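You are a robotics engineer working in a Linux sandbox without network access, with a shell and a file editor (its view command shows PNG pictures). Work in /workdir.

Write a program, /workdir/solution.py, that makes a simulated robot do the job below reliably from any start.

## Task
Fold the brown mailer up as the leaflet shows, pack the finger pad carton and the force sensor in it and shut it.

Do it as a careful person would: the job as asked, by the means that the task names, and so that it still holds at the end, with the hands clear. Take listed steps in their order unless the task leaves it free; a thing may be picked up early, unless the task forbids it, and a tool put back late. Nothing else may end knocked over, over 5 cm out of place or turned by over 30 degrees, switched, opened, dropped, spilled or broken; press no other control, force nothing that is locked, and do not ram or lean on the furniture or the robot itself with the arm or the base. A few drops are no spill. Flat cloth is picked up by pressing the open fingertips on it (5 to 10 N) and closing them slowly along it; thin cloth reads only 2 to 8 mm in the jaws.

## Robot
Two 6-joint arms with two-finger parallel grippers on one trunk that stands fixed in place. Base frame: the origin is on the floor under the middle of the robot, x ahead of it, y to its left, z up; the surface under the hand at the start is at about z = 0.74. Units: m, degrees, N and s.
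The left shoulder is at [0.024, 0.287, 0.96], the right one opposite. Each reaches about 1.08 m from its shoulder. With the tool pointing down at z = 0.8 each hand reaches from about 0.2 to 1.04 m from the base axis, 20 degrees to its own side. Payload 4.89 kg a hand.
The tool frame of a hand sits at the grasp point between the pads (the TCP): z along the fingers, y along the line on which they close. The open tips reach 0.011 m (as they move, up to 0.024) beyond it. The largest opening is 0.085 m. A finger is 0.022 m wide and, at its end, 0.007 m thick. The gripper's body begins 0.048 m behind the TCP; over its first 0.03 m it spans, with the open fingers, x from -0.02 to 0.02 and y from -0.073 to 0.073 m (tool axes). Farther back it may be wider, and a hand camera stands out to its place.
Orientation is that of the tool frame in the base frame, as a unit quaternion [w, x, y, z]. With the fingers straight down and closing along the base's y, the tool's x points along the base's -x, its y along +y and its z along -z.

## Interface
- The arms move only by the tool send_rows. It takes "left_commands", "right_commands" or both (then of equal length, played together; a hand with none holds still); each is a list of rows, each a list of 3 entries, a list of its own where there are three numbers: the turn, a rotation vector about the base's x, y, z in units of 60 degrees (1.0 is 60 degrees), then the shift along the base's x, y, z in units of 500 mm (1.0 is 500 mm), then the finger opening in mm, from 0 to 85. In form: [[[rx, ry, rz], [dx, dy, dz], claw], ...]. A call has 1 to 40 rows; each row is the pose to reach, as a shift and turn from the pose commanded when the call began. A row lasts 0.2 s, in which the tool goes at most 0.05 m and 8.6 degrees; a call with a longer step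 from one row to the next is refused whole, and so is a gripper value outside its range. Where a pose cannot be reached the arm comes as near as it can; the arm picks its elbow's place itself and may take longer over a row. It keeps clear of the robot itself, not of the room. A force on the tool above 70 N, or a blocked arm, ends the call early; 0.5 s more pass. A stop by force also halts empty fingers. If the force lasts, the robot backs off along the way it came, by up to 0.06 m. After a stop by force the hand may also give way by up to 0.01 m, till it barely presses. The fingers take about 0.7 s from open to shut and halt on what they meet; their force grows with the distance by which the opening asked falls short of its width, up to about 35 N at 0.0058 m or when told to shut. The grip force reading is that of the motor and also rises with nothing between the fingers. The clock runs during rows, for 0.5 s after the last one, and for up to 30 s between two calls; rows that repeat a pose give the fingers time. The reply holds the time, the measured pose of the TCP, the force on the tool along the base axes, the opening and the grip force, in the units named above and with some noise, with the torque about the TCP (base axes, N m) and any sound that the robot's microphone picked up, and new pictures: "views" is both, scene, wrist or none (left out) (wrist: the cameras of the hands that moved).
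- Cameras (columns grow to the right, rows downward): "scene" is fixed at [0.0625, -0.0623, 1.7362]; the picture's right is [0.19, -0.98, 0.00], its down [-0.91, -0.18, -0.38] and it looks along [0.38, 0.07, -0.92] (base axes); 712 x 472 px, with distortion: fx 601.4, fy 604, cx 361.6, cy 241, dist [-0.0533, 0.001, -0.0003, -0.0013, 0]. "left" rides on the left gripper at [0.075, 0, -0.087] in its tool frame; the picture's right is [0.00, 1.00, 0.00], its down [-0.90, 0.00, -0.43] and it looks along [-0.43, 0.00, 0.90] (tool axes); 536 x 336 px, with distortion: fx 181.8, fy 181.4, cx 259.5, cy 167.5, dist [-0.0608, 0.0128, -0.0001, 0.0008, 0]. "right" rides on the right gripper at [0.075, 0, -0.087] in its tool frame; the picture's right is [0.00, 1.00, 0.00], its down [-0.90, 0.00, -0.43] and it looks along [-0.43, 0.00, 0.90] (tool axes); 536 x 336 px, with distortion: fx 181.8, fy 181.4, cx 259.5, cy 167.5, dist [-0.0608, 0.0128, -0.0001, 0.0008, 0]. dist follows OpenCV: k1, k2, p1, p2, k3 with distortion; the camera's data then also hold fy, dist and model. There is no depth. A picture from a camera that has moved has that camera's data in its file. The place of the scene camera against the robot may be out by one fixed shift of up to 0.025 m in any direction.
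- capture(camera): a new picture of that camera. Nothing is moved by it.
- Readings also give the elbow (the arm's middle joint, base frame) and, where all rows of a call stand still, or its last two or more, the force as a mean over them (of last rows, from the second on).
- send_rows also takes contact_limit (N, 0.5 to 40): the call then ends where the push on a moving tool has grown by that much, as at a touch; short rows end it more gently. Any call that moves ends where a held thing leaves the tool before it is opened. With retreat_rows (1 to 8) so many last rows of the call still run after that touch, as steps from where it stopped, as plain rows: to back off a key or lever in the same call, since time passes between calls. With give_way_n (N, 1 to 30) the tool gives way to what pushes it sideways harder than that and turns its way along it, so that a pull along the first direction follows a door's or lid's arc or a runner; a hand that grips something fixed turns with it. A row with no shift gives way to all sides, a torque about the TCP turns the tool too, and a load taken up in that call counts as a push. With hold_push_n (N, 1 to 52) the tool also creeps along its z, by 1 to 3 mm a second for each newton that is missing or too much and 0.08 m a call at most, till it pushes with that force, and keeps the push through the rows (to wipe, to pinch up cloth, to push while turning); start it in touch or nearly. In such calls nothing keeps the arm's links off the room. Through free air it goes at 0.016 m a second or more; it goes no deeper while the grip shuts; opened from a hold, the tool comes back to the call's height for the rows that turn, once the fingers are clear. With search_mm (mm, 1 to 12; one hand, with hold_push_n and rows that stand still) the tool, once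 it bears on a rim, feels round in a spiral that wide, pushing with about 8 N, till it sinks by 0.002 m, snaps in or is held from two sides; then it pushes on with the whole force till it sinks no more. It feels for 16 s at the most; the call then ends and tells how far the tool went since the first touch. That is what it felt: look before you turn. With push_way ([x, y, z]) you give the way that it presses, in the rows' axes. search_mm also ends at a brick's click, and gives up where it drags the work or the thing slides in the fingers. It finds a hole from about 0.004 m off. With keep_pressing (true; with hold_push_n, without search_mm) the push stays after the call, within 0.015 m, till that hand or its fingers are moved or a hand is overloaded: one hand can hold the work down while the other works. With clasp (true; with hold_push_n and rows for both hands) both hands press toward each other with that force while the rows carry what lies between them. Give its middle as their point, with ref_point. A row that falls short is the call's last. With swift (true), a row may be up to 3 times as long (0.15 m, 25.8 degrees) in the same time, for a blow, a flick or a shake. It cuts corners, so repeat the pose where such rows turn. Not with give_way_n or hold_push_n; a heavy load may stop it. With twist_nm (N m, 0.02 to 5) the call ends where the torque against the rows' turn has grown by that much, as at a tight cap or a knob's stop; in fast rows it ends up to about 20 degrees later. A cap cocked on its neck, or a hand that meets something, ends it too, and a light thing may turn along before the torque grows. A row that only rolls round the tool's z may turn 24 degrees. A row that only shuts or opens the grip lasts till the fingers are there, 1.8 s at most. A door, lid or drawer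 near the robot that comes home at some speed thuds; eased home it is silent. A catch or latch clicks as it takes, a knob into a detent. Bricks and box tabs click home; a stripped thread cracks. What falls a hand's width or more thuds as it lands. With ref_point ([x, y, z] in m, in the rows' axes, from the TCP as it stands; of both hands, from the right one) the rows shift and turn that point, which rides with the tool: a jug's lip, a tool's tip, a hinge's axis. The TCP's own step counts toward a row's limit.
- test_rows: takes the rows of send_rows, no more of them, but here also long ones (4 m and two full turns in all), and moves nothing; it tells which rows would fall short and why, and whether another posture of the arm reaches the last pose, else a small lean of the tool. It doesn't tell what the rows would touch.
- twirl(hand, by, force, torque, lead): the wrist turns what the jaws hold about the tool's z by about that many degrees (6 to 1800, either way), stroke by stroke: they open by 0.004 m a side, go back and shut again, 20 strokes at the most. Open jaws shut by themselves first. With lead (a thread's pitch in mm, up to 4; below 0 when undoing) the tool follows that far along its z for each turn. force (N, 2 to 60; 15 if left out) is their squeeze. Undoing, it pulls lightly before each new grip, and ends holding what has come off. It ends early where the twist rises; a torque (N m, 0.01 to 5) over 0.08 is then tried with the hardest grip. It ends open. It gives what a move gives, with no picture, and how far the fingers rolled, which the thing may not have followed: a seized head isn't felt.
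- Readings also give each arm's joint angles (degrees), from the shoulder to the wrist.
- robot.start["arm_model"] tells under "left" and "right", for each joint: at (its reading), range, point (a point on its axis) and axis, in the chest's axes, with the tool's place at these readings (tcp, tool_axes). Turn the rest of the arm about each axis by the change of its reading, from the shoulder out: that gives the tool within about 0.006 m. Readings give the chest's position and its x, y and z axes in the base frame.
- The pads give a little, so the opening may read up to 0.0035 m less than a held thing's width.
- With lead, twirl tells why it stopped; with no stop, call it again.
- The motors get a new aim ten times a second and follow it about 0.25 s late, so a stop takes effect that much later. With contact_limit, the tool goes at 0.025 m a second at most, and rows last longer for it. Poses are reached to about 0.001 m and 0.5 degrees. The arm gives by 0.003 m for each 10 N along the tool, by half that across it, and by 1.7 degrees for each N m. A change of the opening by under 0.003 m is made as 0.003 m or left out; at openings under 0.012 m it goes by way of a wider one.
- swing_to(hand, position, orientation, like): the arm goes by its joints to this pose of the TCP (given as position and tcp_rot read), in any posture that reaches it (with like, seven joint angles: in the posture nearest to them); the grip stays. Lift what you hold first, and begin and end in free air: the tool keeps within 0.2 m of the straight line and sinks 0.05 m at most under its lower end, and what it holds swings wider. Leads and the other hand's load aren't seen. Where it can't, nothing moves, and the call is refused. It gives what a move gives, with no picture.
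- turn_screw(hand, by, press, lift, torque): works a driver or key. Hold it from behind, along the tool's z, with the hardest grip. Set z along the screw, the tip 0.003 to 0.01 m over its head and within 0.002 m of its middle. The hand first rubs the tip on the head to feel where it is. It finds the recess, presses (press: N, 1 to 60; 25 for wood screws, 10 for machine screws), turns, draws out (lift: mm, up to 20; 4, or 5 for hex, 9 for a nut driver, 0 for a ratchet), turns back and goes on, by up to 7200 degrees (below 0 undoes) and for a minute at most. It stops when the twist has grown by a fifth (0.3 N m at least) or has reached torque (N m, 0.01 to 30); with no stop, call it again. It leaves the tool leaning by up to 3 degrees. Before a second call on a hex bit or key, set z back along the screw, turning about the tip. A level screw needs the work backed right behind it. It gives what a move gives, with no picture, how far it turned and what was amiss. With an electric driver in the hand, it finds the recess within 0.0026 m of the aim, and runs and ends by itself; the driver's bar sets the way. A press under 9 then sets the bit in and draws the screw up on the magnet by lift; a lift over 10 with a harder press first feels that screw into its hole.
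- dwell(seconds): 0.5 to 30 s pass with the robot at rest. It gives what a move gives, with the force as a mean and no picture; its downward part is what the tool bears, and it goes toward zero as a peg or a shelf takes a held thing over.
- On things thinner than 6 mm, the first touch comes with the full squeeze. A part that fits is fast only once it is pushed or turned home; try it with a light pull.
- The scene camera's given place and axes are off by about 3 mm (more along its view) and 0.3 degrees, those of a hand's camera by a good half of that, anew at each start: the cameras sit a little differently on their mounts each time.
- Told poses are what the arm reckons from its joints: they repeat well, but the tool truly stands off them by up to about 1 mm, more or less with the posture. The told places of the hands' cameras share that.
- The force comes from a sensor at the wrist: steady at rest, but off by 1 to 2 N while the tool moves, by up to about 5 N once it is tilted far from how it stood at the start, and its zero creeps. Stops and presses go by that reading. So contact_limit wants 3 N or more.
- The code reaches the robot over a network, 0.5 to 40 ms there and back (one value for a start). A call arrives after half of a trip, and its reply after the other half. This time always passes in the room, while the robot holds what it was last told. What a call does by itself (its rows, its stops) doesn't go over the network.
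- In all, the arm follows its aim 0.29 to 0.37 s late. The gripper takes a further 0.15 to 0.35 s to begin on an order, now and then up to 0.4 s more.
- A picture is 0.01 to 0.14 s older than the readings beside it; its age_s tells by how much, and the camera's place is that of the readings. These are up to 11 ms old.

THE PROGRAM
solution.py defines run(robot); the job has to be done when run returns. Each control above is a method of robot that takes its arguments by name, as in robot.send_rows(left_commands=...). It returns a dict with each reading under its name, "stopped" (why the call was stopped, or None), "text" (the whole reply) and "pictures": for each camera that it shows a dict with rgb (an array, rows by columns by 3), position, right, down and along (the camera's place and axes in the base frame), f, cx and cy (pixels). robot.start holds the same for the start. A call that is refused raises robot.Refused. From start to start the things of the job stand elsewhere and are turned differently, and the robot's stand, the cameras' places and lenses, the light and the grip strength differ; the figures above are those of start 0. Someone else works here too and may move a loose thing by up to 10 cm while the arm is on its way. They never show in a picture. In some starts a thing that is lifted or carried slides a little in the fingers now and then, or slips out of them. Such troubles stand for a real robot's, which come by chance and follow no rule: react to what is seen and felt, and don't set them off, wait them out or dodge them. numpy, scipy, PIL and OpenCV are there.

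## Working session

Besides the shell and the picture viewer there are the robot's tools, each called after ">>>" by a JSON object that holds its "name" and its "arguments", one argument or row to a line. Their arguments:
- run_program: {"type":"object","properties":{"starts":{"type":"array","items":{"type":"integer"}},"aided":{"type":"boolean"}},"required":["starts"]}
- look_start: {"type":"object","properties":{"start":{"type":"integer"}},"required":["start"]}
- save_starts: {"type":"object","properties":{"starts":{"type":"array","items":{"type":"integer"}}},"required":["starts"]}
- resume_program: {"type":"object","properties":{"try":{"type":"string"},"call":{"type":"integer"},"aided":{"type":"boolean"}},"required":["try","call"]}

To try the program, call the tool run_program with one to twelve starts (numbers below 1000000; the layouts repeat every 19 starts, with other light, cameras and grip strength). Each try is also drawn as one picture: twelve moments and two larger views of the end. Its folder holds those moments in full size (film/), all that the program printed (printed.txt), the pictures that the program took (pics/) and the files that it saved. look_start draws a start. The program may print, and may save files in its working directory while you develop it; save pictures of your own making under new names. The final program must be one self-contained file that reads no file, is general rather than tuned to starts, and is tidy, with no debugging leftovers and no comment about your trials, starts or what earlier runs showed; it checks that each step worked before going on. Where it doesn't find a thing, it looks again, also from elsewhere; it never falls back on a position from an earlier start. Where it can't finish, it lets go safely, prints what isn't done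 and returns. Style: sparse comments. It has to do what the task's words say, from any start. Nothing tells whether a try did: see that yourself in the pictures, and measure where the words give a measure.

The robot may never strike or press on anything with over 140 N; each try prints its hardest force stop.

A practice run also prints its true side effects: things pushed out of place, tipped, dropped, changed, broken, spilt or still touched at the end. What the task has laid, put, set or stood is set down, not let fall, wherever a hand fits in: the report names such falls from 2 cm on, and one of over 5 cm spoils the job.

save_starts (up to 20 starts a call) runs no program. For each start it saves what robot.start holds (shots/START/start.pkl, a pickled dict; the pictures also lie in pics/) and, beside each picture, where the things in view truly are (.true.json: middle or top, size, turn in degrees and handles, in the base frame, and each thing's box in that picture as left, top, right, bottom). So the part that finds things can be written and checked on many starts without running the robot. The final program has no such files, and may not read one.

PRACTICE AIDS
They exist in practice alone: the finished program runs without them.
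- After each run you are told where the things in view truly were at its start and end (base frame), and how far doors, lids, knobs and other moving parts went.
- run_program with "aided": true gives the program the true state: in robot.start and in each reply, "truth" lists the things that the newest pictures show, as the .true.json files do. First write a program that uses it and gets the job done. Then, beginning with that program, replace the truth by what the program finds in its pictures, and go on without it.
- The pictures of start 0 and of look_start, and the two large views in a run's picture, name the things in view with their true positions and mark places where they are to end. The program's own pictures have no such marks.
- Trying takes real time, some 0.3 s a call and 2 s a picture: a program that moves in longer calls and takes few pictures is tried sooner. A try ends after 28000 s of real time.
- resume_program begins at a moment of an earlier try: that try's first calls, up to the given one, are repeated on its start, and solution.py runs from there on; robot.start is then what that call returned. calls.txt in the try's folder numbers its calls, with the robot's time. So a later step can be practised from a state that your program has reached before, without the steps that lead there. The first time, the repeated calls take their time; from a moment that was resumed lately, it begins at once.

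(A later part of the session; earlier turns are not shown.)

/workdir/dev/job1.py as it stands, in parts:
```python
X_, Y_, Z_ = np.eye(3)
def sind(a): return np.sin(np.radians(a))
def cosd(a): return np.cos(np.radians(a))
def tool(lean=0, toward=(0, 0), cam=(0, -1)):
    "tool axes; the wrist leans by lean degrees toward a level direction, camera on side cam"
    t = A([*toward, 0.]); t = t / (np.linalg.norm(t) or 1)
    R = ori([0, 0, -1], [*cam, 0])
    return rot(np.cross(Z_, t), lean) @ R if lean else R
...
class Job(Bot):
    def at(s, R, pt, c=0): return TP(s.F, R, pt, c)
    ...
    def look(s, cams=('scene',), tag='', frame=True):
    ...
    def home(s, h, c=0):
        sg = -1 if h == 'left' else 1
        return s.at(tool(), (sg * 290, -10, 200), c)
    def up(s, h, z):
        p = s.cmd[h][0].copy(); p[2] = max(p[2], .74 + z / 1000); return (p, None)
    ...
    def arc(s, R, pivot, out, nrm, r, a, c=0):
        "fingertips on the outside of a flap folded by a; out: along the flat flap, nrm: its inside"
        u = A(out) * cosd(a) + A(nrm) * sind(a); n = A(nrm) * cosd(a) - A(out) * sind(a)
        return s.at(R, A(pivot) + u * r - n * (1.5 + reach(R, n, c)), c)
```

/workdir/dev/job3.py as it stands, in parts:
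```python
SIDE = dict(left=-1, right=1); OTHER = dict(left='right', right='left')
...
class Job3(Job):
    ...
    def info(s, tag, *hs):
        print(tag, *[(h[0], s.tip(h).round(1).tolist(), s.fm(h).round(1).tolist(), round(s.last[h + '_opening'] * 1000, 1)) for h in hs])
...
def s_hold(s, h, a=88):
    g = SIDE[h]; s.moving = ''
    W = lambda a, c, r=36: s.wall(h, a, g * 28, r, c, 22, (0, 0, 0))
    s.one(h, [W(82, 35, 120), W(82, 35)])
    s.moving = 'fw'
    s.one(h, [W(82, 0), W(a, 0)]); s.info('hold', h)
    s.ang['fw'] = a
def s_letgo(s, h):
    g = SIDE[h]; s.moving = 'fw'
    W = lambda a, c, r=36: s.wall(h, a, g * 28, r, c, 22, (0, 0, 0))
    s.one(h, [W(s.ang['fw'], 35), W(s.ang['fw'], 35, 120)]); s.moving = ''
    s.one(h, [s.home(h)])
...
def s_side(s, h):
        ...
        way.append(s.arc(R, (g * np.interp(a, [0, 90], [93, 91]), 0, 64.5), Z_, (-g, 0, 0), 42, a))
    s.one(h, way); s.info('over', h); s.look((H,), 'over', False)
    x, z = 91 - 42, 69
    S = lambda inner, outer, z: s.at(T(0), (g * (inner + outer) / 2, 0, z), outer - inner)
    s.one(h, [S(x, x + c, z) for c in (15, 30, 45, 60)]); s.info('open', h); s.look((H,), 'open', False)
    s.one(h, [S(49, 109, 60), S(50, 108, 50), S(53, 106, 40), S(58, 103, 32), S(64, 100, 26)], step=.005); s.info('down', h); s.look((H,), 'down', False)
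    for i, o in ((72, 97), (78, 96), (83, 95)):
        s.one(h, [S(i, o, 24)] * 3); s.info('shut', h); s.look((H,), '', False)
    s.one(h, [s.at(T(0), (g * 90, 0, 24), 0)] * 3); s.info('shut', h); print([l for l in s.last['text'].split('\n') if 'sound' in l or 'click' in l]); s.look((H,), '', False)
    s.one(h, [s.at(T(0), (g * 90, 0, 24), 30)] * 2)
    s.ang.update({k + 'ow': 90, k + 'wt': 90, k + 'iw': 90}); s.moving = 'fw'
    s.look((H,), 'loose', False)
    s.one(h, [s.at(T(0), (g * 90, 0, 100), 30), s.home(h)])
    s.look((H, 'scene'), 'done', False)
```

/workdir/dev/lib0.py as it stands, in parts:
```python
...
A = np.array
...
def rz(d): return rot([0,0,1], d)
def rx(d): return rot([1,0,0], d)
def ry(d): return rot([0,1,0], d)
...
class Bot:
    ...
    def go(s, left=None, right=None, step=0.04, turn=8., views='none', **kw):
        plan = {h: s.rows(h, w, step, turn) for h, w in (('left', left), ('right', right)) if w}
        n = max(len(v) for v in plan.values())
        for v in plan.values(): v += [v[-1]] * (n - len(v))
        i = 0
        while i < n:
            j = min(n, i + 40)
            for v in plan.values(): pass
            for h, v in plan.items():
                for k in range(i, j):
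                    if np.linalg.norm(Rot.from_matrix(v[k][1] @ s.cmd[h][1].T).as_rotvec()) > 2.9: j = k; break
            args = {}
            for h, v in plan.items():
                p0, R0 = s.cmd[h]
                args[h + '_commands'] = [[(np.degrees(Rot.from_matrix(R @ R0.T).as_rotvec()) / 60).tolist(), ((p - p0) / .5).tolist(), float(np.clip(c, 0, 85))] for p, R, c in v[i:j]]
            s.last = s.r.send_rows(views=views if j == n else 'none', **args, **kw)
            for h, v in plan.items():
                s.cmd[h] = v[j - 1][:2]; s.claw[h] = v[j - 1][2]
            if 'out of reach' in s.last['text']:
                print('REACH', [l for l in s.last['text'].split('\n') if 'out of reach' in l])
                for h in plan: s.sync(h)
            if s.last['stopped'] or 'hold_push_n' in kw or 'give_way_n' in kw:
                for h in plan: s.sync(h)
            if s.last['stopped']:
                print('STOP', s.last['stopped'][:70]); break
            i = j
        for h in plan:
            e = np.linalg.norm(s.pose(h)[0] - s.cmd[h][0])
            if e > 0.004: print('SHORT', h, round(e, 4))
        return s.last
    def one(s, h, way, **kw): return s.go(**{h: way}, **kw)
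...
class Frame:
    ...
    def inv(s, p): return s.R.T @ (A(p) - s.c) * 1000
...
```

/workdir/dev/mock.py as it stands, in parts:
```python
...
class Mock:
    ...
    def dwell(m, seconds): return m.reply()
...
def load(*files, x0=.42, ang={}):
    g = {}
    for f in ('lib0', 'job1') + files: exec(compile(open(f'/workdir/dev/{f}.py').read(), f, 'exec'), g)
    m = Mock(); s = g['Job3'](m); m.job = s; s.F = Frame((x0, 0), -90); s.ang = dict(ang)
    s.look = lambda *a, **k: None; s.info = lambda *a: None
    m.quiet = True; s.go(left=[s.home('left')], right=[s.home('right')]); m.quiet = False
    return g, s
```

View /workdir/runs/024_start7/film.png

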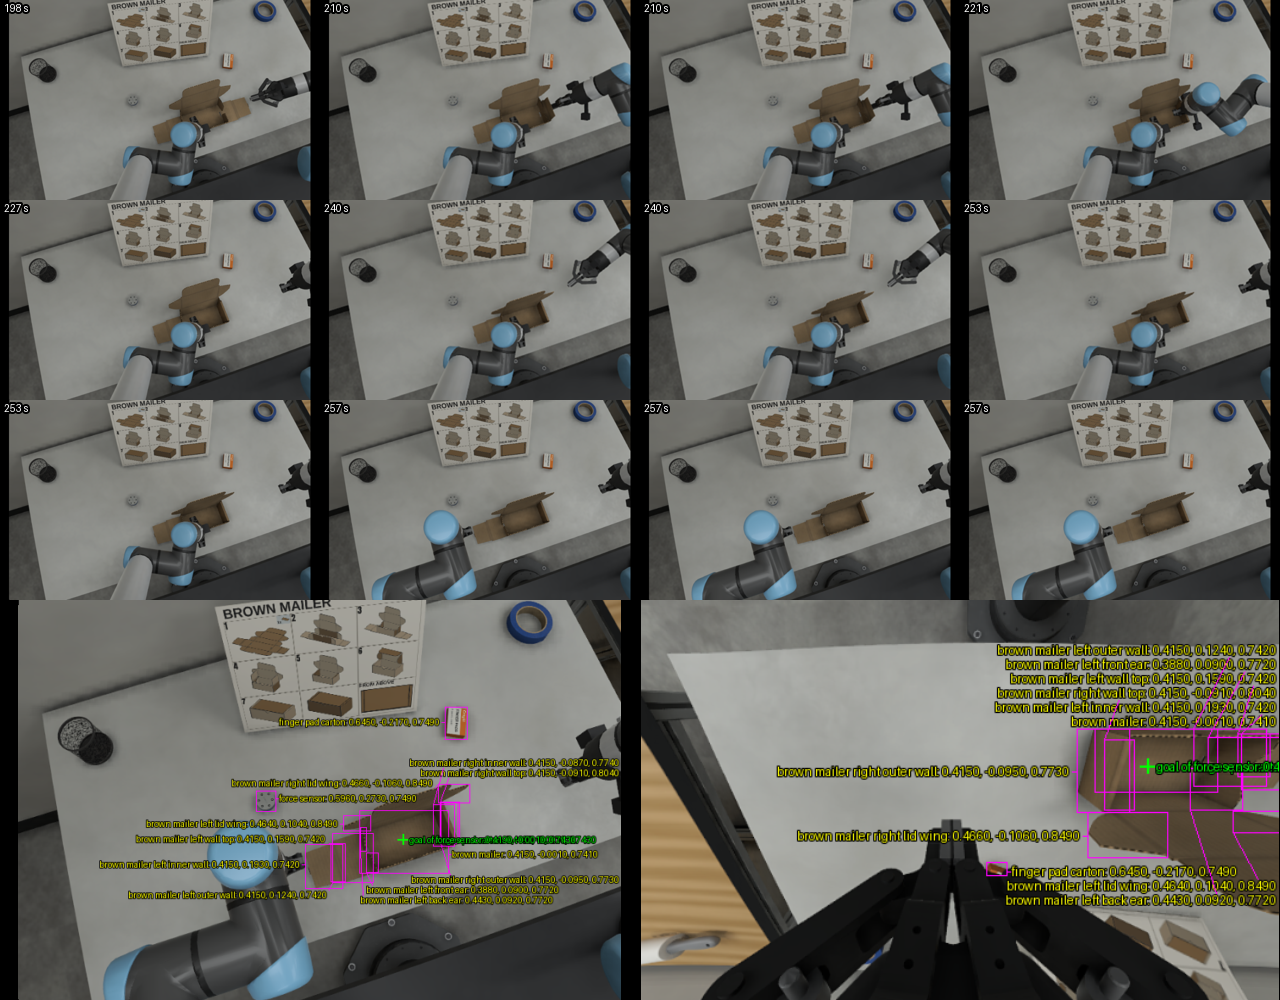

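```bash
cd /workdir; python3 - <<'EOF'
import re
s=open('dev/lib0.py').read()
s=s.replace("""            if 'out of reach' in s.last['text']:""","""            for l in s.last['text'].split('\\n'):
                if l.startswith('heard'): print('  ', l)
            if 'out of reach' in s.last['text']:""")
open('dev/lib0.py','w').write(s)
s=open('dev/job3.py').read()
s=s.replace("""    s.one(h, [s.at(T(0), (g * 90, 0, 100), 30), s.home(h)])
    s.look((H, 'scene'), 'done', False)""","""    R = T(10)
    s.one(h, [s.at(T(0), (g * 90, 0, 85), 30), s.at(R, (g * 88, 0, 85), 0), s.at(R, (g * 88, 0, 72), 0)])
    s.one(h, [(None, None)] * 12, hold_push_n=20, push_way=[0, 0, -1]); s.info('top', h)
    s.one(h, [s.up(h, 130)]); s.one(h, [s.up(h, 130), s.home(h)])
    s.look((H, 'scene'), 'done', False)""")
s+='''
def s_pack(s, h, name):
    g = SIDE[h]; s.look(('scene',), frame=False); t = s.th[name]; c = s.F.inv(t['centre'])
    w = 70 if 'carton' in name else 45
    a = (t['yaw'] - s.F.yaw + 90) % 180 - 90 if w == 70 else 0
    R0 = tool(8, (0, -1)); R = rz(a) @ R0; o = min(85, w + 25)
    s.moving = ''
    s.one(h, [s.at(R, (c[0], c[1], 150), o), s.at(R, (c[0], c[1], 30), o)])
    p = s.at(R, (c[0], c[1], 5), w)
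    s.one(h, [(p[0], p[1], o), (None, None), (None, None, w - 8), (None, None)]); s.info('grip', h); print(s.last[h + '_gripper_force'])
    x = g * (33 if w == 70 else 46); T = ry(-g * 15) @ R0
    hold = lambda R, pt: s.at(R, pt, w)[:2]
    s.one(h, [hold(R, (c[0], c[1], 110)), hold(R, (g * 190, -10, 110)), hold(R0, (g * 190, -10, 110)), hold(T, (x, 0, 110)), hold(T, (x, 0, 26))]); s.info('in', h)
    s.one(h, [hold(T, (x, 0, 5))], contact_limit=3); s.info('down', h)
    s.one(h, [(None, None, w + 7)] * 2); p = s.cmd[h][0]
    s.one(h, [(p - s.cmd[h][1][:, 2] * .1, None)]); s.look((h,), frame=False)
    print([(k, s.F.inv(t['centre']).round(1).tolist(), t['yaw'], t['tilt']) for k, t in s.th.items() if k in ('force sensor', 'finger pad carton')])
    s.one(h, [s.home(h)])
'''
open('dev/job3.py','w').write(s)
EOF
cat > dev/m.py <<'EOF'
def s_t1(s):
    s_hold(s, 'right'); s_side(s, 'left'); s_letgo(s, 'right')
    s_pack(s, 'left', 'force sensor'); s_pack(s, 'right', 'finger pad carton')
def run(robot):
    s = Job3(robot); s.ang = dict(fw=88); s.F = Frame((.415, -.001), -90)
    s_t1(s)
EOF
cd dev; python3 -c "
from mock import *
g,s=load('job3','m',ang=dict(fw=88,bw=88,lfe=86,rfe=90,lbe=81,rbe=90,row=90,rwt=90,riw=90))
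s.th={'force sensor':dict(centre=[.596,.273,.749],yaw=17,tilt=0),'finger pad carton':dict(centre=[.645,-.217,.749],yaw=154,tilt=0)}
g['s_t1'](s)"; cd ..; cat dev/lib0.py dev/job1.py dev/job3.py dev/m.py > solution.py
```

```text
s_side:5 n=8 L table 4 pad+@7
s_side:9 n=3 L table 4 pad+@0
s_side:25 n=9 L lbe 2 pad+@8
s_side:27 n=3 L lfe 3 pad+@0; L lbe -1 pad+@0
s_side:27 n=3 L lfe 2 pad+@0; L lbe -2 pad+@0
s_side:27 n=3 L lfe 1 pad+@0; L lbe -3 pad+@0
s_side:28 n=3 L lfe -4 pad+@0; L lbe -8 pad+@0
[]
s_side:33 n=5 L lwt 5 pad+@4
s_side:34 n=12 L lwt 5 pad+@0
s_pack:8 n=4 L table 2 pad+@2
0
s_pack:12 n=1 L lwt 5 out+@0; L liw 3 out+@0; L base -3 pad-@0; L table 0 pad-@0
STOP the force on the tool changed
s_pack:13 n=2 L low 5 out+@0; L lwt 0 fol+@0; L liw 0 out+@0; L base -3 pad-@0; L table 0 pad-@0
[('force sensor', [-273.0, 176.0, 9.0], 17, 0), ('finger pad carton', [217.0, 225.0, 9.0], 154, 0)]
s_pack:8 n=4 R table 1 pad+@2
0
s_pack:12 n=1 R base -3 pad+@0; R table 0 pad+@0
STOP the force on the tool changed
s_pack:13 n=2 R base -1 pad+@0; R table 2 pad+@0
[('force sensor', [-273.0, 176.0, 9.0], 17, 0), ('finger pad carton', [217.0, 225.0, 9.0], 154, 0)]
```

```bash
cd /workdir; sed -i 's/x = g \* (33 if w == 70 else 46); T = ry(-g \* 15) @ R0/x = g * (34 if w == 70 else 46); T = ry(-g * (14 if w == 70 else 20)) @ R0/; s/hold(T, (x, 0, 26))/hold(T, (x, 0, 28))/' dev/job3.py; cat dev/lib0.py dev/job1.py dev/job3.py dev/m.py > solution.py
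```

```text
(no output)
```

>>> {"name": "resume_program", "arguments": {
  "try": "024_start7",
  "call": 141,
  "aided": true
}}

```text
start 7: the program ran to its end; ended at 336 s after 51 calls; force stops 0; side effects: none; picture: runs/025_start7/film.png
truly, at the start (base frame, m): brown mailer middle [0.472, 0.091, 0.741], turned -96.0 degrees; finger pad carton middle [0.645, -0.217, 0.749], turned 154.0 degrees; brown mailer inside top [0.476, 0.091, 0.743], turned -96.0 degrees; force sensor middle [0.596, 0.273, 0.749], turned 17.0 degrees; brown mailer right inner wall middle [0.451, -0.102, 0.741], turned to -0.0 degrees (shut 90.0, open 0.0); brown mailer right wall top middle [0.454, -0.068, 0.741], turned to -0.0 degrees (shut 90.0, open 0.0); brown mailer right back ear middle [0.536, -0.027, 0.741], turned to 0.0 degrees (shut 90.0, open 0.0); brown mailer right outer wall middle [0.458, -0.033, 0.741], turned to -0.0 degrees (shut 90.0, open 0.0); brown mailer right lid wing middle [0.613, -0.03, 0.741], turned to 0.0 degrees (shut 90.0, open 0.0); brown mailer left inner wall middle [0.493, 0.284, 0.741], turned to -0.0 degrees (shut 90.0, open 0.0); brown mailer left wall top middle [0.489, 0.25, 0.741], turned to -0.0 degrees (shut 90.0, open 0.0); brown mailer right front ear middle [0.384, -0.01, 0.741], turned to -0.0 degrees (shut 90.0, open 0.0); brown mailer left back ear middle [0.56, 0.192, 0.741], turned to 0.0 degrees (shut 90.0, open 0.0); brown mailer left outer wall middle [0.485, 0.215, 0.741], turned to -0.0 degrees (shut 90.0, open 0.0); brown mailer left lid wing middle [0.636, 0.178, 0.741], turned to 0.0 degrees (shut 90.0, open 0.0); pen pot middle [0.848, 0.63, 0.789], turned -90.0 degrees
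truly, at the end (base frame, m): brown mailer middle [0.414, -0.002, 0.741], turned -90.0 degrees; finger pad carton middle [0.414, -0.036, 0.752], turned 90.0 degrees; brown mailer inside top [0.418, -0.002, 0.743], turned -90.0 degrees; force sensor middle [0.416, 0.048, 0.752], turned 14.0 degrees; brown mailer right lid wing middle [0.465, -0.106, 0.849], turned to -3.8 degrees (shut 90.0, open 0.0); brown mailer left lid wing middle [0.463, 0.103, 0.849], turned to -0.3 degrees (shut 90.0, open 0.0); brown mailer right wall top middle [0.415, -0.092, 0.805], turned to 90.4 degrees (shut 90.0, open 0.0); brown mailer left wall top middle [0.414, 0.088, 0.804], turned to 91.0 degrees (shut 90.0, open 0.0); brown mailer right outer wall middle [0.415, -0.096, 0.773], turned to 89.5 degrees (shut 90.0, open 0.0); brown mailer left outer wall middle [0.414, 0.091, 0.773], turned to 89.5 degrees (shut 90.0, open 0.0); brown mailer right inner wall middle [0.415, -0.089, 0.774], turned to 88.9 degrees (shut 90.0, open 0.0); brown mailer left inner wall middle [0.414, 0.084, 0.774], turned to 88.3 degrees (shut 90.0, open 0.0); brown mailer left back ear middle [0.44, 0.088, 0.772], turned to 89.4 degrees (shut 90.0, open 0.0); brown mailer tuck flap middle [0.466, -0.002, 0.922], turned to -1.2 degrees (shut 90.0, open 0.0); brown mailer lid middle [0.463, -0.002, 0.849], turned to -1.3 degrees (shut 90.0, open 0.0); brown mailer front wall middle [0.367, -0.002, 0.773], turned to 89.2 degrees (shut 90.0, open 0.0)
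truly, parts that move: brown mailer right inner wall turns from 90 (shut) to 0 (open) degrees: -0 at the start, -0 to 103.6 on the way, 88.9 at the end; brown mailer right wall top turns from 90 (shut) to 0 (open) degrees: -0 at the start, -0 to 90.7 on the way, 90.4 at the end; brown mailer right back ear turns from 90 (shut) to 0 (open) degrees: 0 at the start, 0 to 89.7 on the way, 89.4 at the end; brown mailer right outer wall turns from 90 (shut) to 0 (open) degrees: -0 at the start, -0 to 90.1 on the way, 89.5 at the end; brown mailer right lid wing turns from 90 (shut) to 0 (open) degrees: 0 at the start, -3.8 to 0 on the way, -3.8 at the end; brown mailer left inner wall turns from 90 (shut) to 0 (open) degrees: -0 at the start, -0 to 107 on the way, 88.3 at the end; brown mailer left wall top turns from 90 (shut) to 0 (open) degrees: -0 at the start, -0 to 91 on the way, 91 at the end; brown mailer right front ear turns from 90 (shut) to 0 (open) degrees: -0 at the start, -0 to 89.6 on the way, 89.4 at the end
 'rbe': 89.4}
STOP stopped in row 3 (left hand): the held thing left the tool; the comman
shut ('l', [-89.4, 0.1, 23.9], [0.8, -1.1, 0.7], 11.5)
 T ([0.415, -0.001, 0.742], -90.0, 0) {'liw': 107.0, 'low': 89.8, 'lwt': 72.1, 'lbe': 89.4, 'lfe': 89.4, 'fw': 88.1, 'rfe': 89.4, 'rwt': 90.4, 'riw': 88.9, 'row': 89.5, 'rbe': 89.4}
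shut ('l', [-89.4, 0.1, 23.9], [-0.2, -0.6, 0.6], 9.2)
[]
 T ([0.415, -0.001, 0.742], -90.0, 0) {'liw': 106.5, 'low': 89.9, 'lwt': 73.7, 'lbe': 89.4, 'lfe': 89.4, 'fw': 88.1, 'rfe': 89.4, 'rwt': 90.4, 'riw': 88.9, 'row': 89.5, 'rbe': 89.4}
loose T ([0.415, -0.001, 0.742], -90.0, 0) {'liw': 105.3, 'low': 89.8, 'lwt': 73.8, 'lbe': 89.4, 'lfe': 89.4, 'fw': 88.1, 'rfe': 89.4, 'rwt': 90.4, 'riw': 88.9, 'row': 89.5, 'rbe': 89.4}
   heard: click
top ('l', [-87.0, 0.3, 66.1], [-0.6, -4.6, 17.1], 0.0)
SHORT left 0.0084
SHORT left 0.0079
done T ([0.415, -0.001, 0.742], -90.0, 0) {'fw': 88.8, 'rfe': 89.4, 'rwt': 90.4, 'riw': 88.9, 'row': 89.5, 'rbe': 89.4, 'bw': 89.3, 'l': -1.5, 'rlw': -3.8, 'lfe': 89.4, 'liw': 88.3, 'lwt': 91.0}
 T ([0.414, -0.001, 0.741], -90.0, 0) {'rlw': -3.8, 'lwt': 91.0, 'rwt': 90.4, 'low': 89.5, 'lfe': 89.4, 'row': 89.5, 'liw': 88.3, 'lbe': 89.4, 'rfe': 89.4, 'riw': 88.9, 'rbe': 89.4}
SHORT left 0.0075
grip ('l', [-273.9, 180.6, 1.1], [1.0, -2.5, 8.7], 44.4)
27.5
SHORT left 0.008
in ('l', [-47.8, -0.5, 19.1], [-0.3, 0.2, 0.1], 44.4)
STOP stopped in row 1 (left hand): the force on the tool changed by as much
down ('l', [-47.3, -0.2, 12.9], [-0.1, 0.4, 1.0], 44.4)
 T ([0.414, -0.002, 0.741], -90.0, 0) {'l': -1.3, 'tf': -1.2, 'fw': 89.2, 'lwt': 91.0, 'bw': 89.3, 'rwt': 90.4, 'liw': 88.3, 'lfe': 89.4, 'low': 89.5, 'rlw': -3.8, 'riw': 88.9}
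[('finger pad carton', [216.0, 230.0, 9.0], 154.0, 0), ('force sensor', [-49.0, 1.0, 12.0], 14.0, 0)]
 T ([0.414, -0.002, 0.741], -90.0, 0) {'rlw': -3.8, 'rwt': 90.4, 'lwt': 91.0, 'row': 89.5, 'low': 89.5, 'riw': 88.9, 'lfe': 89.4, 'liw': 88.3, 'tf': -1.2, 'l': -1.3, 'fw': 89.2}
grip ('r', [215.6, 230.0, 3.5], [0.2, 0.9, 0.6], 68.8)
26.4
in ('r', [34.0, 0.1, 26.6], [-1.2, -0.1, -0.2], 68.8)
STOP stopped in row 1 (right hand): the force on the tool changed by as muc
down ('r', [34.4, 0.1, 14.2], [-1.1, 0.1, -0.1], 68.8)
 T ([0.414, -0.002, 0.741], -90.0, 0) {'l': -1.3, 'tf': -1.2, 'fw': 89.2, 'rwt': 90.4, 'bw': 89.3, 'lwt': 91.0, 'rlw': -3.8, 'riw': 88.9, 'row': 89.5, 'liw': 88.3, 'low': 89.5}
[('finger pad carton', [35.0, -1.0, 12.0], 90.0, 0), ('force sensor', [-49.0, 1.0, 12.0], 14.0, 0)]
```

```bash
cd /workdir
cat > dev/job4.py <<'EOF'
HZ = 64.4
def apex(f): return A([0, 46.4 - 89.8 * sind(f), HZ + 89.8 * cosd(f)])
def s_lidhold(s, h):
    g = SIDE[h]; R = tool(68, (g, 0), (-g, 0)); s.moving = ''
    s.one(h, [s.at(R, (g * 200, 46.4, 150), 36), s.at(R, (g * 160, 46.4, 110), 36), s.at(R, (g * 62, 46.4, 83), 36)])
    s.moving = 'l llw rlw bw'
    s.one(h, [s.at(R, (g * 62, 46.4, 83), 0)] * 3); s.info('lidhold', h)
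def s_lidfree(s, h):
    g = SIDE[h]; R = tool(68, (g, 0), (-g, 0))
    s.one(h, [s.at(R, (g * 62, 46.4, 83), 36)] * 2 + [s.at(R, (g * 165, 46.4, 110), 36)]); s.moving = ''
def s_tuck(s, h, peak=170):
    g = SIDE[h]; R = tool(12, (g, -.3)); s.moving = ''
    tip = lambda a, r=38: s.arc(R, apex(0) + [g * 10, 0, 0], Z_, -Y_, r, a)
    s.one(h, [s.at(R, (g * 150, 40, 240)), s.at(R, (g * 10, 78, 240)), tip(-25)])
    s.moving = 'tf'
    s.one(h, [tip(a) for a in np.linspace(-15, peak, 24)]); s.r.dwell(seconds=5); s.info('tuck', h); s.look((OTHER[h], h), 'peak', False)
    s.one(h, [tip(a) for a in np.linspace(peak - 10, 80, 7)] + [s.at(R, (g * 150, 0, 190))]); s.ang['tf'] = 100; s.moving = ''
    s.look((OTHER[h], h), 'rest', False)
def s_wing(s, h, peak=162):
    g = SIDE[h]; R = tool(68, (g, 0), (-g, 0)); name = h[0] + 'lw'; s.moving = ''
    def pads(x, front, rear, z=106): return s.at(R, (g * x, (front + rear) / 2, z), rear - front)
    def tip(a, r=36):
        x = 82 + r * cosd(a) + 1.5 * sind(a) + 4 * min(1, a / 90); y = 46.4 - r * sind(a) + 1.5 * cosd(a)
        front = y + 7 if a < 85 else y if a > 95 else y + 3.5
        return pads(x, front, max(front, 49) if a > 40 else front)
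    s.one(h, [pads(170, 62, 62, 125), pads(118, 62, 62)])
    s.moving = name + ' l'
    s.one(h, [tip(a) for a in np.linspace(0, peak, 22)]); s.r.dwell(seconds=5); s.info('wing', h); s.look((OTHER[h], h), 'peak', False)
    s.one(h, [tip(a) for a in np.linspace(peak - 10, 85, 7)] + [pads(140, 8, 52, 125)]); s.ang[name] = 96; s.moving = ''
    s.look((OTHER[h], h), 'rest', False)
def s_pin(s, h):
    g = SIDE[h]; R = tool(40, (g, 0), (-g, 0)); s.moving = ''
    s.one(h, [s.at(R, (g * 150, -10, 120), 0), s.at(R, (g * 97, -10, 77), 0)]); s.moving = h[0] + 'wt ' + h[0] + 'ow'
    s.one(h, [(None, None)] * 8, hold_push_n=10, push_way=[0, 0, -1], keep_pressing=True); s.info('pin', h)
def s_close(s, h, D=32, bend=114):
    g = SIDE[h]; R0 = tool(15, (g, 0), (g, 0)); s.moving = ''
    def wedge(f, extra=0, free=0):
        lean = max(0, f - 45); k = f - lean
        a = D * np.tan(np.radians(k)) + 1.5 / cosd(k) + free
        b = min(85 - a, D * np.tan(np.radians(min(80, 180 - k - bend))) + 1.5 / abs(cosd(k + bend)) + extra)
        return s.at(rx(lean) @ R0, apex(f) + rx(lean) @ A([0, (a - b) / 2, -D]), a + b)
    p = wedge(0, 85, 12)
    s.one(h, [s.at(R0, (g * 170, 15, 200), 85), (p[0] + [0, 0, .07], p[1], 85), p])
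    s.moving = 'l tf llw rlw'
    s.one(h, [wedge(f, max(0, 45 - f) * 1.5) for f in np.linspace(0, 48, 13)] + [(None, None)] * 2); s.info('wedge', h); s.look((OTHER[h], h), '48', False)
    for f in (56, 66):
        s.one(h, [wedge(a) for a in np.linspace(f - 8, f, 5)]); s.info('wedge', h); s.look((OTHER[h], h), str(f), False)
    def heel(f, c=85):
        R = rx(21) @ R0; u = A([0, -sind(f), cosd(f)]); n = A([0, cosd(f), sind(f)])
        return s.at(R, apex(f) - 42 * u + 1.5 * n - rx(21) @ Y_ * c / 2, c)
    s.one(h, [heel(66, 72), heel(66)] + [heel(f) for f in (70, 74, 78, 82)]); s.info('heel', h); s.look((OTHER[h], h), '82', False)
    s.one(h, [(None, None)] * 12, hold_push_n=8, push_way=[0, 0, -1]); s.info('shut', h); s.look((OTHER[h], h), 'pressed', False)
    s.one(h, [s.up(h, 170)]); s.one(h, [s.up(h, 170)]); s.look((OTHER[h], h), 'free', False)
    s.r.dwell(seconds=10); s.look((OTHER[h], h), 'later', False)
EOF
cat > dev/m.py <<'EOF'
def s_t1(s):
    s_lidhold(s, 'left'); s_tuck(s, 'right'); s_wing(s, 'right'); s_pin(s, 'right'); s_lidfree(s, 'left'); s_wing(s, 'left'); s_close(s, 'left')
def run(robot):
    s = Job3(robot); s.ang = dict(fw=88); s.F = Frame((.4142, -.0017), -90)
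    s_t1(s)
EOF
cd dev; python3 -c "
from mock import *
g,s=load('job3','job4','m',ang=dict(fw=90,bw=90,lfe=90,rfe=90,lbe=90,rbe=90,row=90,rwt=90,riw=90,low=90,lwt=90,liw=90))
g['s_t1'](s)"; cd ..; cat dev/lib0.py dev/job1.py dev/job3.py dev/job4.py dev/m.py > solution.py
```

```text
s_lidhold:2 n=19 L llw -1 palm@18
s_wing:7 n=16 R rlw 3 pad-@15
s_lidfree:2 n=5 L llw -1 palm@0
s_wing:7 n=3 L llw 3 pad+@2
s_close:12 n=5 L fw -1 pad-@4
```

```bash
cd /workdir; python3 - <<'EOF'
s=open('dev/job4.py').read()
s=s.replace("g * 62, 46.4, 83","g * 67, 46.4, 83")
s=s.replace("""R = tool(40, (g, 0), (-g, 0)); s.moving = ''
    s.one(h, [s.at(R, (g * 150, -10, 120), 0), s.at(R, (g * 97, -10, 77), 0)])""","""R = tool(8, (g, 0), (g, 0)); s.moving = ''
    s.one(h, [s.at(R, (g * 150, -25, 120), 0), s.at(R, (g * 99, -25, 90), 0), s.at(R, (g * 99, -25, 72), 0)])""")
s=s.replace("D=32","D=30").replace("for f in (56, 66)","for f in (56, 64)").replace("rx(21)","rx(19)").replace("heel(66, 72), heel(66)","heel(64, 72), heel(64)").replace("R0 = tool(15, (g, 0), (g, 0))","R0 = tool(8, (g, 0), (g, 0))").replace("42 * u","44 * u")
open('dev/job4.py','w').write(s)
EOF
cd dev; python3 -c "
from mock import *
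g,s=load('job3','job4','m',ang=dict(fw=90,bw=90,lfe=90,rfe=90,lbe=90,rbe=90,row=90,rwt=90,riw=90,low=90,lwt=90,liw=90))
g['s_t1'](s)"; cd ..; cat dev/lib0.py dev/job1.py dev/job3.py dev/job4.py dev/m.py > solution.py
```

```text
s_lidhold:2 n=19 L llw 3 palm@18
s_wing:7 n=16 R rlw 3 pad-@15
s_lidfree:2 n=5 L llw 3 palm@0
s_wing:7 n=3 L llw 3 pad+@2
s_close:12 n=5 L fw 3 pad-@4
```

>>> {"name": "resume_program", "arguments": {
  "try": "025_start7",
  "call": 192,
  "aided": true
}}

```text
start 7: the program ran to its end; ended at 438 s after 54 calls; force stops 0; side effects: spares mailer right roll is still touched; spares mailer right dust is still touched; picture: runs/026_start7/film.png
truly, at the start (base frame, m): brown mailer middle [0.472, 0.091, 0.741], turned -96.0 degrees; finger pad carton middle [0.645, -0.217, 0.749], turned 154.0 degrees; brown mailer inside top [0.476, 0.091, 0.743], turned -96.0 degrees; force sensor middle [0.596, 0.273, 0.749], turned 17.0 degrees; brown mailer right inner wall middle [0.451, -0.102, 0.741], turned to -0.0 degrees (shut 90.0, open 0.0); brown mailer right wall top middle [0.454, -0.068, 0.741], turned to -0.0 degrees (shut 90.0, open 0.0); brown mailer right back ear middle [0.536, -0.027, 0.741], turned to 0.0 degrees (shut 90.0, open 0.0); brown mailer right outer wall middle [0.458, -0.033, 0.741], turned to -0.0 degrees (shut 90.0, open 0.0); brown mailer right lid wing middle [0.613, -0.03, 0.741], turned to 0.0 degrees (shut 90.0, open 0.0); brown mailer left inner wall middle [0.493, 0.284, 0.741], turned to -0.0 degrees (shut 90.0, open 0.0); brown mailer left wall top middle [0.489, 0.25, 0.741], turned to -0.0 degrees (shut 90.0, open 0.0); brown mailer right front ear middle [0.384, -0.01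, 0.741], turned to -0.0 degrees (shut 90.0, open 0.0); brown mailer left back ear middle [0.56, 0.192, 0.741], turned to 0.0 degrees (shut 90.0, open 0.0); brown mailer left outer wall middle [0.485, 0.215, 0.741], turned to -0.0 degrees (shut 90.0, open 0.0); brown mailer left lid wing middle [0.636, 0.178, 0.741], turned to 0.0 degrees (shut 90.0, open 0.0); pen pot middle [0.848, 0.63, 0.789], turned -90.0 degrees
truly, at the end (base frame, m): brown mailer middle [0.387, -0.007, 0.741], turned -81.0 degrees; force sensor middle [0.382, 0.042, 0.752], turned 22.0 degrees; brown mailer right wall top middle [0.4, -0.096, 0.805], turned to 90.1 degrees (shut 90.0, open 0.0); brown mailer tuck flap middle [0.37, -0.009, 0.872], turned to 95.3 degrees (shut 90.0, open 0.0); brown mailer right outer wall middle [0.401, -0.099, 0.773], turned to 89.6 degrees (shut 90.0, open 0.0); brown mailer right lid wing middle [0.445, -0.093, 0.853], turned to -59.3 degrees (shut 90.0, open 0.0); brown mailer lid middle [0.413, -0.003, 0.845], turned to 24.0 degrees (shut 90.0, open 0.0); brown mailer left lid wing middle [0.381, 0.074, 0.835], turned to 92.0 degrees (shut 90.0, open 0.0); brown mailer front wall middle [0.34, -0.014, 0.773], turned to 89.4 degrees (shut 90.0, open 0.0); brown mailer back wall middle [0.432, 0.0, 0.773], turned to 90.9 degrees (shut 90.0, open 0.0); brown mailer left wall top middle [0.373, 0.082, 0.805], turned to 90.0 degrees (shut 90.0, open 0.0); brown mailer left inner wall middle [0.374, 0.079, 0.774], turned to 89.3 degrees (shut 90.0, open 0.0); brown mailer left outer wall middle [0.372, 0.086, 0.773], turned to 89.6 degrees (shut 90.0, open 0.0)
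truly, parts that move: brown mailer right inner wall turns from 90 (shut) to 0 (open) degrees: -0 at the start, -0 to 89.3 on the way, 89.2 at the end; brown mailer right wall top turns from 90 (shut) to 0 (open) degrees: -0 at the start, -0 to 90.7 on the way, 90.1 at the end; brown mailer right back ear turns from 90 (shut) to 0 (open) degrees: 0 at the start, 0 to 90 on the way, 90 at the end; brown mailer right outer wall turns from 90 (shut) to 0 (open) degrees: -0 at the start, -0 to 90.4 on the way, 89.6 at the end; brown mailer right lid wing turns from 90 (shut) to 0 (open) degrees: 0 at the start, -132.9 to 7.7 on the way, -59.3 at the end; brown mailer left inner wall turns from 90 (shut) to 0 (open) degrees: -0 at the start, -0 to 107 on the way, 89.3 at the end; brown mailer left wall top turns from 90 (shut) to 0 (open) degrees: -0 at the start, -0 to 91 on the way, 90 at the end; brown mailer right front ear turns from 90 (shut) to 0 (open) degrees: -0 at the start, -0 to 90 on the way, 89.5 at the end
fe': 89.4, 'tf': 96.1, 'bw': 90.3, 'rbe': 89.4, 'rwt': 90.1}
rest T ([0.398, 0.0, 0.742], -102.0, 0) {'llw': 13.5, 'lwt': 90.6, 'rlw': 4.0, 'lbe': 89.4, 'low': 89.6, 'liw': 88.7, 'lfe': 89.4, 'l': -1.8, 'bw': 90.2, 'tf': 96.1, 'rwt': 90.1, 'rbe': 89.4}
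pin ('r', [99.5, -25.2, 64.7], [1.0, -0.7, 7.1], 0.0)
wing ('l', [-52.7, 40.9, 106.2], [-3.7, 0.4, -1.5], 13.7)
peak T ([0.409, -0.009, 0.741], -93.0, 0) {'llw': 156.7, 'rwt': 90.1, 'row': 90.4, 'riw': 89.3, 'rfe': 90.0, 'rlw': 5.1, 'lwt': 90.3, 'rbe': 90.0, 'lbe': 89.4, 'liw': 89.1, 'low': 89.6, 'tf': 96.0, 'lfe': 89.4}
rest T ([0.409, -0.009, 0.741], -93.0, 0) {'rwt': 90.1, 'row': 90.4, 'riw': 89.3, 'rlw': 5.1, 'llw': 92.1, 'lwt': 90.3, 'fw': 89.5, 'tf': 96.0, 'bw': 89.9, 'low': 89.6, 'lbe': 89.4, 'rfe': 90.0}
SHORT left 0.0079
wedge ('l', [-0.2, -5.2, 102.3], [-2.1, 8.0, 13.6], 55.6)
48 T ([0.393, -0.008, 0.741], -84.0, 0) {'tf': 114.4, 'rwt': 90.1, 'l': 3.1, 'row': 90.0, 'riw': 89.2, 'rfe': 89.5, 'rlw': -9.6, 'llw': 92.0, 'bw': 91.2, 'lwt': 90.3, 'fw': 89.6, 'liw': 89.1, 'lbe': 89.4}
SHORT left 0.0104
wedge ('l', [0.6, -9.8, 97.2], [-1.3, 5.9, 21.0], 55.2)
56 T ([0.393, -0.008, 0.741], -84.0, 0) {'tf': 115.3, 'rwt': 90.1, 'l': 11.2, 'row': 90.1, 'riw': 89.2, 'rlw': -41.8, 'llw': 92.0, 'bw': 91.2, 'lwt': 90.3, 'fw': 89.6, 'liw': 89.1, 'low': 89.6}
SHORT left 0.0115
wedge ('l', [1.4, -14.1, 90.2], [-0.2, 2.4, 24.7], 55.2)
64 T ([0.393, -0.008, 0.741], -84.0, 0) {'tf': 117.0, 'rwt': 90.1, 'l': 20.4, 'row': 90.1, 'riw': 89.2, 'rlw': -60.5, 'llw': 92.0, 'bw': 91.2, 'fw': 89.6, 'lwt': 90.3, 'liw': 89.1, 'low': 89.6}
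SHORT left 0.0137
heel ('l', [0.5, -36.5, 72.0], [-4.3, 5.0, 31.1], 85.6)
82 T ([0.393, -0.008, 0.741], -84.0, 0) {'rwt': 90.1, 'tf': 95.8, 'l': 45.6, 'rlw': -80.7, 'row': 90.1, 'riw': 89.2, 'fw': 89.2, 'llw': 92.0, 'bw': 91.2, 'lwt': 90.1, 'liw': 89.2, 'lfe': 89.4}
shut ('l', [0.3, -37.4, 72.8], [0.5, 6.6, 10.6], 85.2)
pressed T ([0.392, -0.008, 0.741], -84.0, 0) {'rwt': 90.1, 'tf': 95.3, 'l': 45.0, 'rlw': -79.9, 'row': 90.0, 'riw': 89.2, 'fw': 88.5, 'llw': 92.0, 'bw': 91.2, 'lwt': 90.1, 'liw': 89.2, 'lfe': 89.4}
free T ([0.386, -0.007, 0.741], -81.0, 0) {'rwt': 90.1, 'tf': 95.3, 'row': 89.6, 'riw': 89.2, 'rlw': -60.0, 'l': 24.0, 'llw': 92.0, 'fw': 89.4, 'bw': 91.1, 'lwt': 90.0, 'liw': 89.3, 'lfe': 89.4}
later T ([0.387, -0.007, 0.741], -81.0, 0) {'rwt': 90.1, 'tf': 95.3, 'row': 89.6, 'riw': 89.2, 'rlw': -59.3, 'l': 24.0, 'llw': 92.0, 'fw': 89.4, 'bw': 90.9, 'lwt': 90.0, 'liw': 89.3, 'lfe': 89.4}
```

```bash
cd /workdir; head -12 runs/026_start7/printed.txt | cut -c1-260; sed -n '193,215p' runs/026_start7/calls.txt
```

```text
lidhold ('l', [-67.0, 46.4, 82.7], [-1.4, -0.5, -2.0], 3.2)
tuck ('r', [10.4, 26.1, 120.2], [0.1, -2.1, 3.4], 0.0)
peak T ([0.417, -0.01, 0.742], -88.0, 0) {'llw': -1.5, 'tf': 162.7, 'lwt': 90.9, 'lbe': 89.4, 'low': 89.6, 'liw': 88.4, 'lfe': 89.4, 'rlw': -3.8, 'bw': 90.0, 'rwt': 90.3, 'fw': 89.4}
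rest T ([0.416, -0.01, 0.742], -89.0, 0) {'llw': -1.5, 'lwt': 90.9, 'lbe': 89.4, 'low': 89.6, 'liw': 88.5, 'lfe': 89.4, 'bw': 90.0, 'tf': 96.2, 'rlw': -3.8, 'fw': 89.4, 'rwt': 90.3}
wing ('r', [53.2, 41.2, 107.0], [4.7, 4.0, 1.9], 14.9)
peak T ([0.382, 0.022, 0.742], -119.0, 0) {'llw': 29.8, 'lwt': 90.6, 'rlw': -132.9, 'lbe': 89.4, 'low': 89.6, 'liw': 88.7, 'l': -1.4, 'lfe': 89.4, 'tf': 96.1, 'bw': 90.3, 'rbe': 89.4, 'rwt': 90.1}
rest T ([0.398, 0.0, 0.742], -102.0, 0) {'llw': 13.5, 'lwt': 90.6, 'rlw': 4.0, 'lbe': 89.4, 'low': 89.6, 'liw': 88.7, 'lfe': 89.4, 'l': -1.8, 'bw': 90.2, 'tf': 96.1, 'rwt': 90.1, 'rbe': 89.4}
pin ('r', [99.5, -25.2, 64.7], [1.0, -0.7, 7.1], 0.0)
wing ('l', [-52.7, 40.9, 106.2], [-3.7, 0.4, -1.5], 13.7)
peak T ([0.409, -0.009, 0.741], -93.0, 0) {'llw': 156.7, 'rwt': 90.1, 'row': 90.4, 'riw': 89.3, 'rfe': 90.0, 'rlw': 5.1, 'lwt': 90.3, 'rbe': 90.0, 'lbe': 89.4, 'liw': 89.1, 'low': 89.6, 'tf': 96.0, 'lfe': 89.4}
rest T ([0.409, -0.009, 0.741], -93.0, 0) {'rwt': 90.1, 'row': 90.4, 'riw': 89.3, 'rlw': 5.1, 'llw': 92.1, 'lwt': 90.3, 'fw': 89.5, 'tf': 96.0, 'bw': 89.9, 'low': 89.6, 'lbe': 89.4, 'rfe': 90.0}
SHORT left 0.0079
193 340.2 s send_rows
194 341.5 s send_rows
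195 344.2 s send_rows
196 349.8 s send_rows
197 355.3 s dwell
198 355.3 s capture
199 355.3 s capture
200 358.2 s send_rows
201 358.2 s capture
202 358.3 s capture
203 362.2 s send_rows
204 367.3 s send_rows
205 372.8 s dwell
206 372.8 s capture
207 372.8 s capture
208 376.1 s send_rows
209 376.1 s capture
210 376.1 s capture
211 382.1 s send_rows
212 383.8 s send_rows
213 386.1 s send_rows
214 387.9 s send_rows
215 389.2 s send_rows
```

View /workdir/runs/026_start7/film.png

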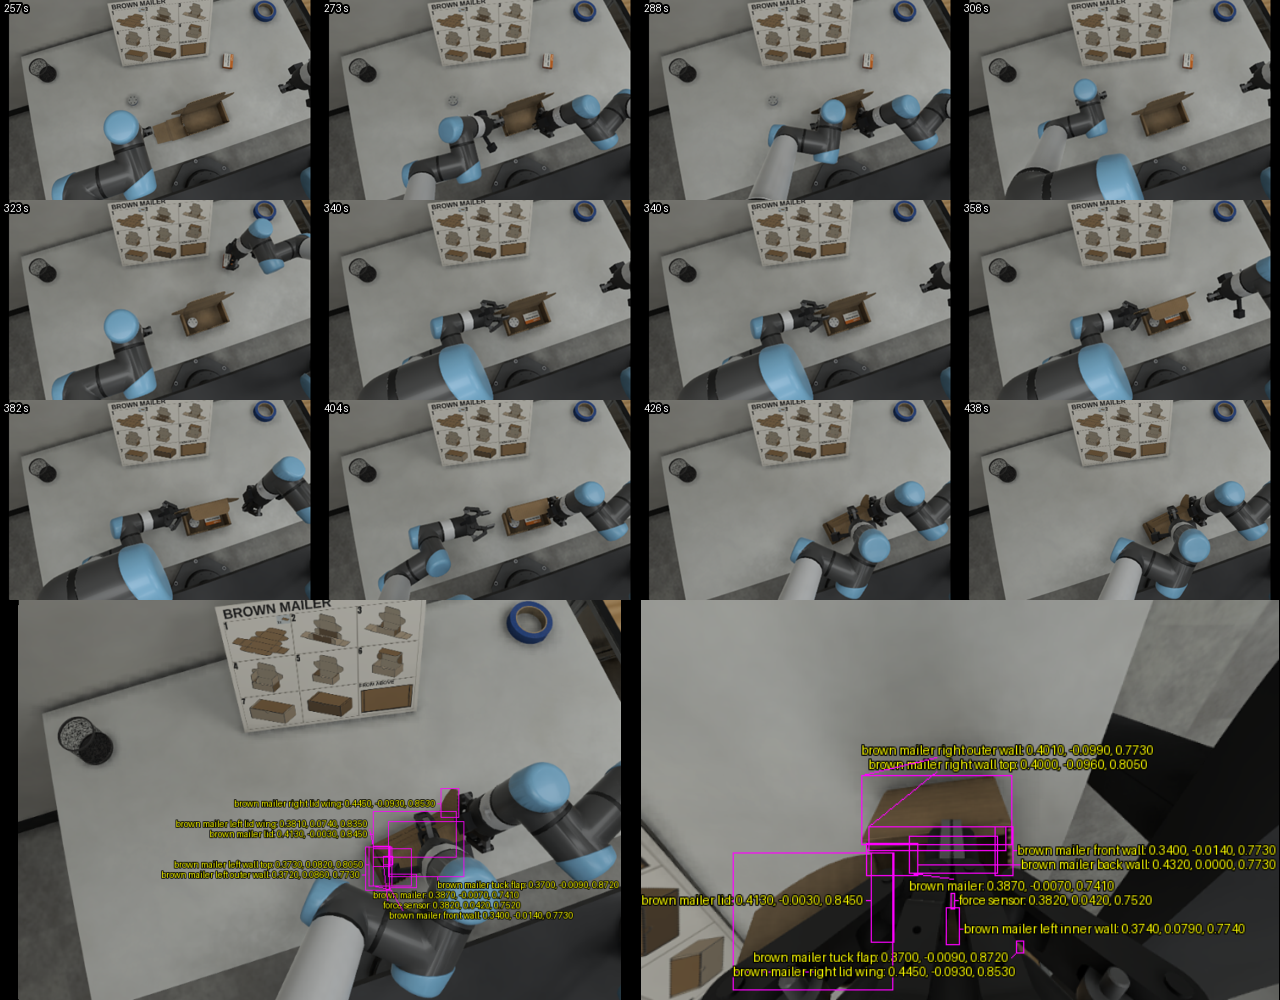

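```bash
cd /workdir; ls runs/026_start7/pics | grep png | head -30; ls runs/026_start7/film; cat > dev/sheet.py <<'EOF'
import sys, cv2, numpy as np
out=sys.argv[1]; cols=int(sys.argv[2]); fs=sys.argv[3:]
ims=[cv2.imread(f) for f in fs]; W=min(1600//cols, max(i.shape[1] for i in ims)); ims=[cv2.resize(i,(W,int(i.shape[0]*W/i.shape[1])),interpolation=cv2.INTER_AREA) for i in ims]
H=max(i.shape[0] for i in ims); rows=-(-len(ims)//cols); S=np.zeros((rows*H,cols*W,3),np.uint8)
for k,(i,f) in enumerate(zip(ims,fs)):
    i=np.clip(255*(i/255.)**.75,0,255).astype(np.uint8); cv2.putText(i,f.split('/')[-1][:-4],(4,14),0,.45,(0,255,255),1); S[k//cols*H:k//cols*H+i.shape[0],k%cols*W:(k%cols+1)*W]=i
cv2.imwrite(out,S)
EOF
python3 dev/sheet.py v/a.png 3 $(ls runs/026_start7/pics/*.png | head -9)
```

```text
243_left.png
244_right.png
247_left.png
248_right.png
252_left.png
253_right.png
255_left.png
256_right.png
265_right.png
266_left.png
269_right.png
270_left.png
274_right.png
275_left.png
277_right.png
278_left.png
280_right.png
281_left.png
283_right.png
284_left.png
286_right.png
287_left.png
291_right.png
292_left.png
294_right.png
295_left.png
00_257s.png
01_273s.png
02_288s.png
03_306s.png
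04_323s.png
05_340s.png
06_340s.png
07_358s.png
08_382s.png
09_404s.png
10_426s.png
11_438s.png
```

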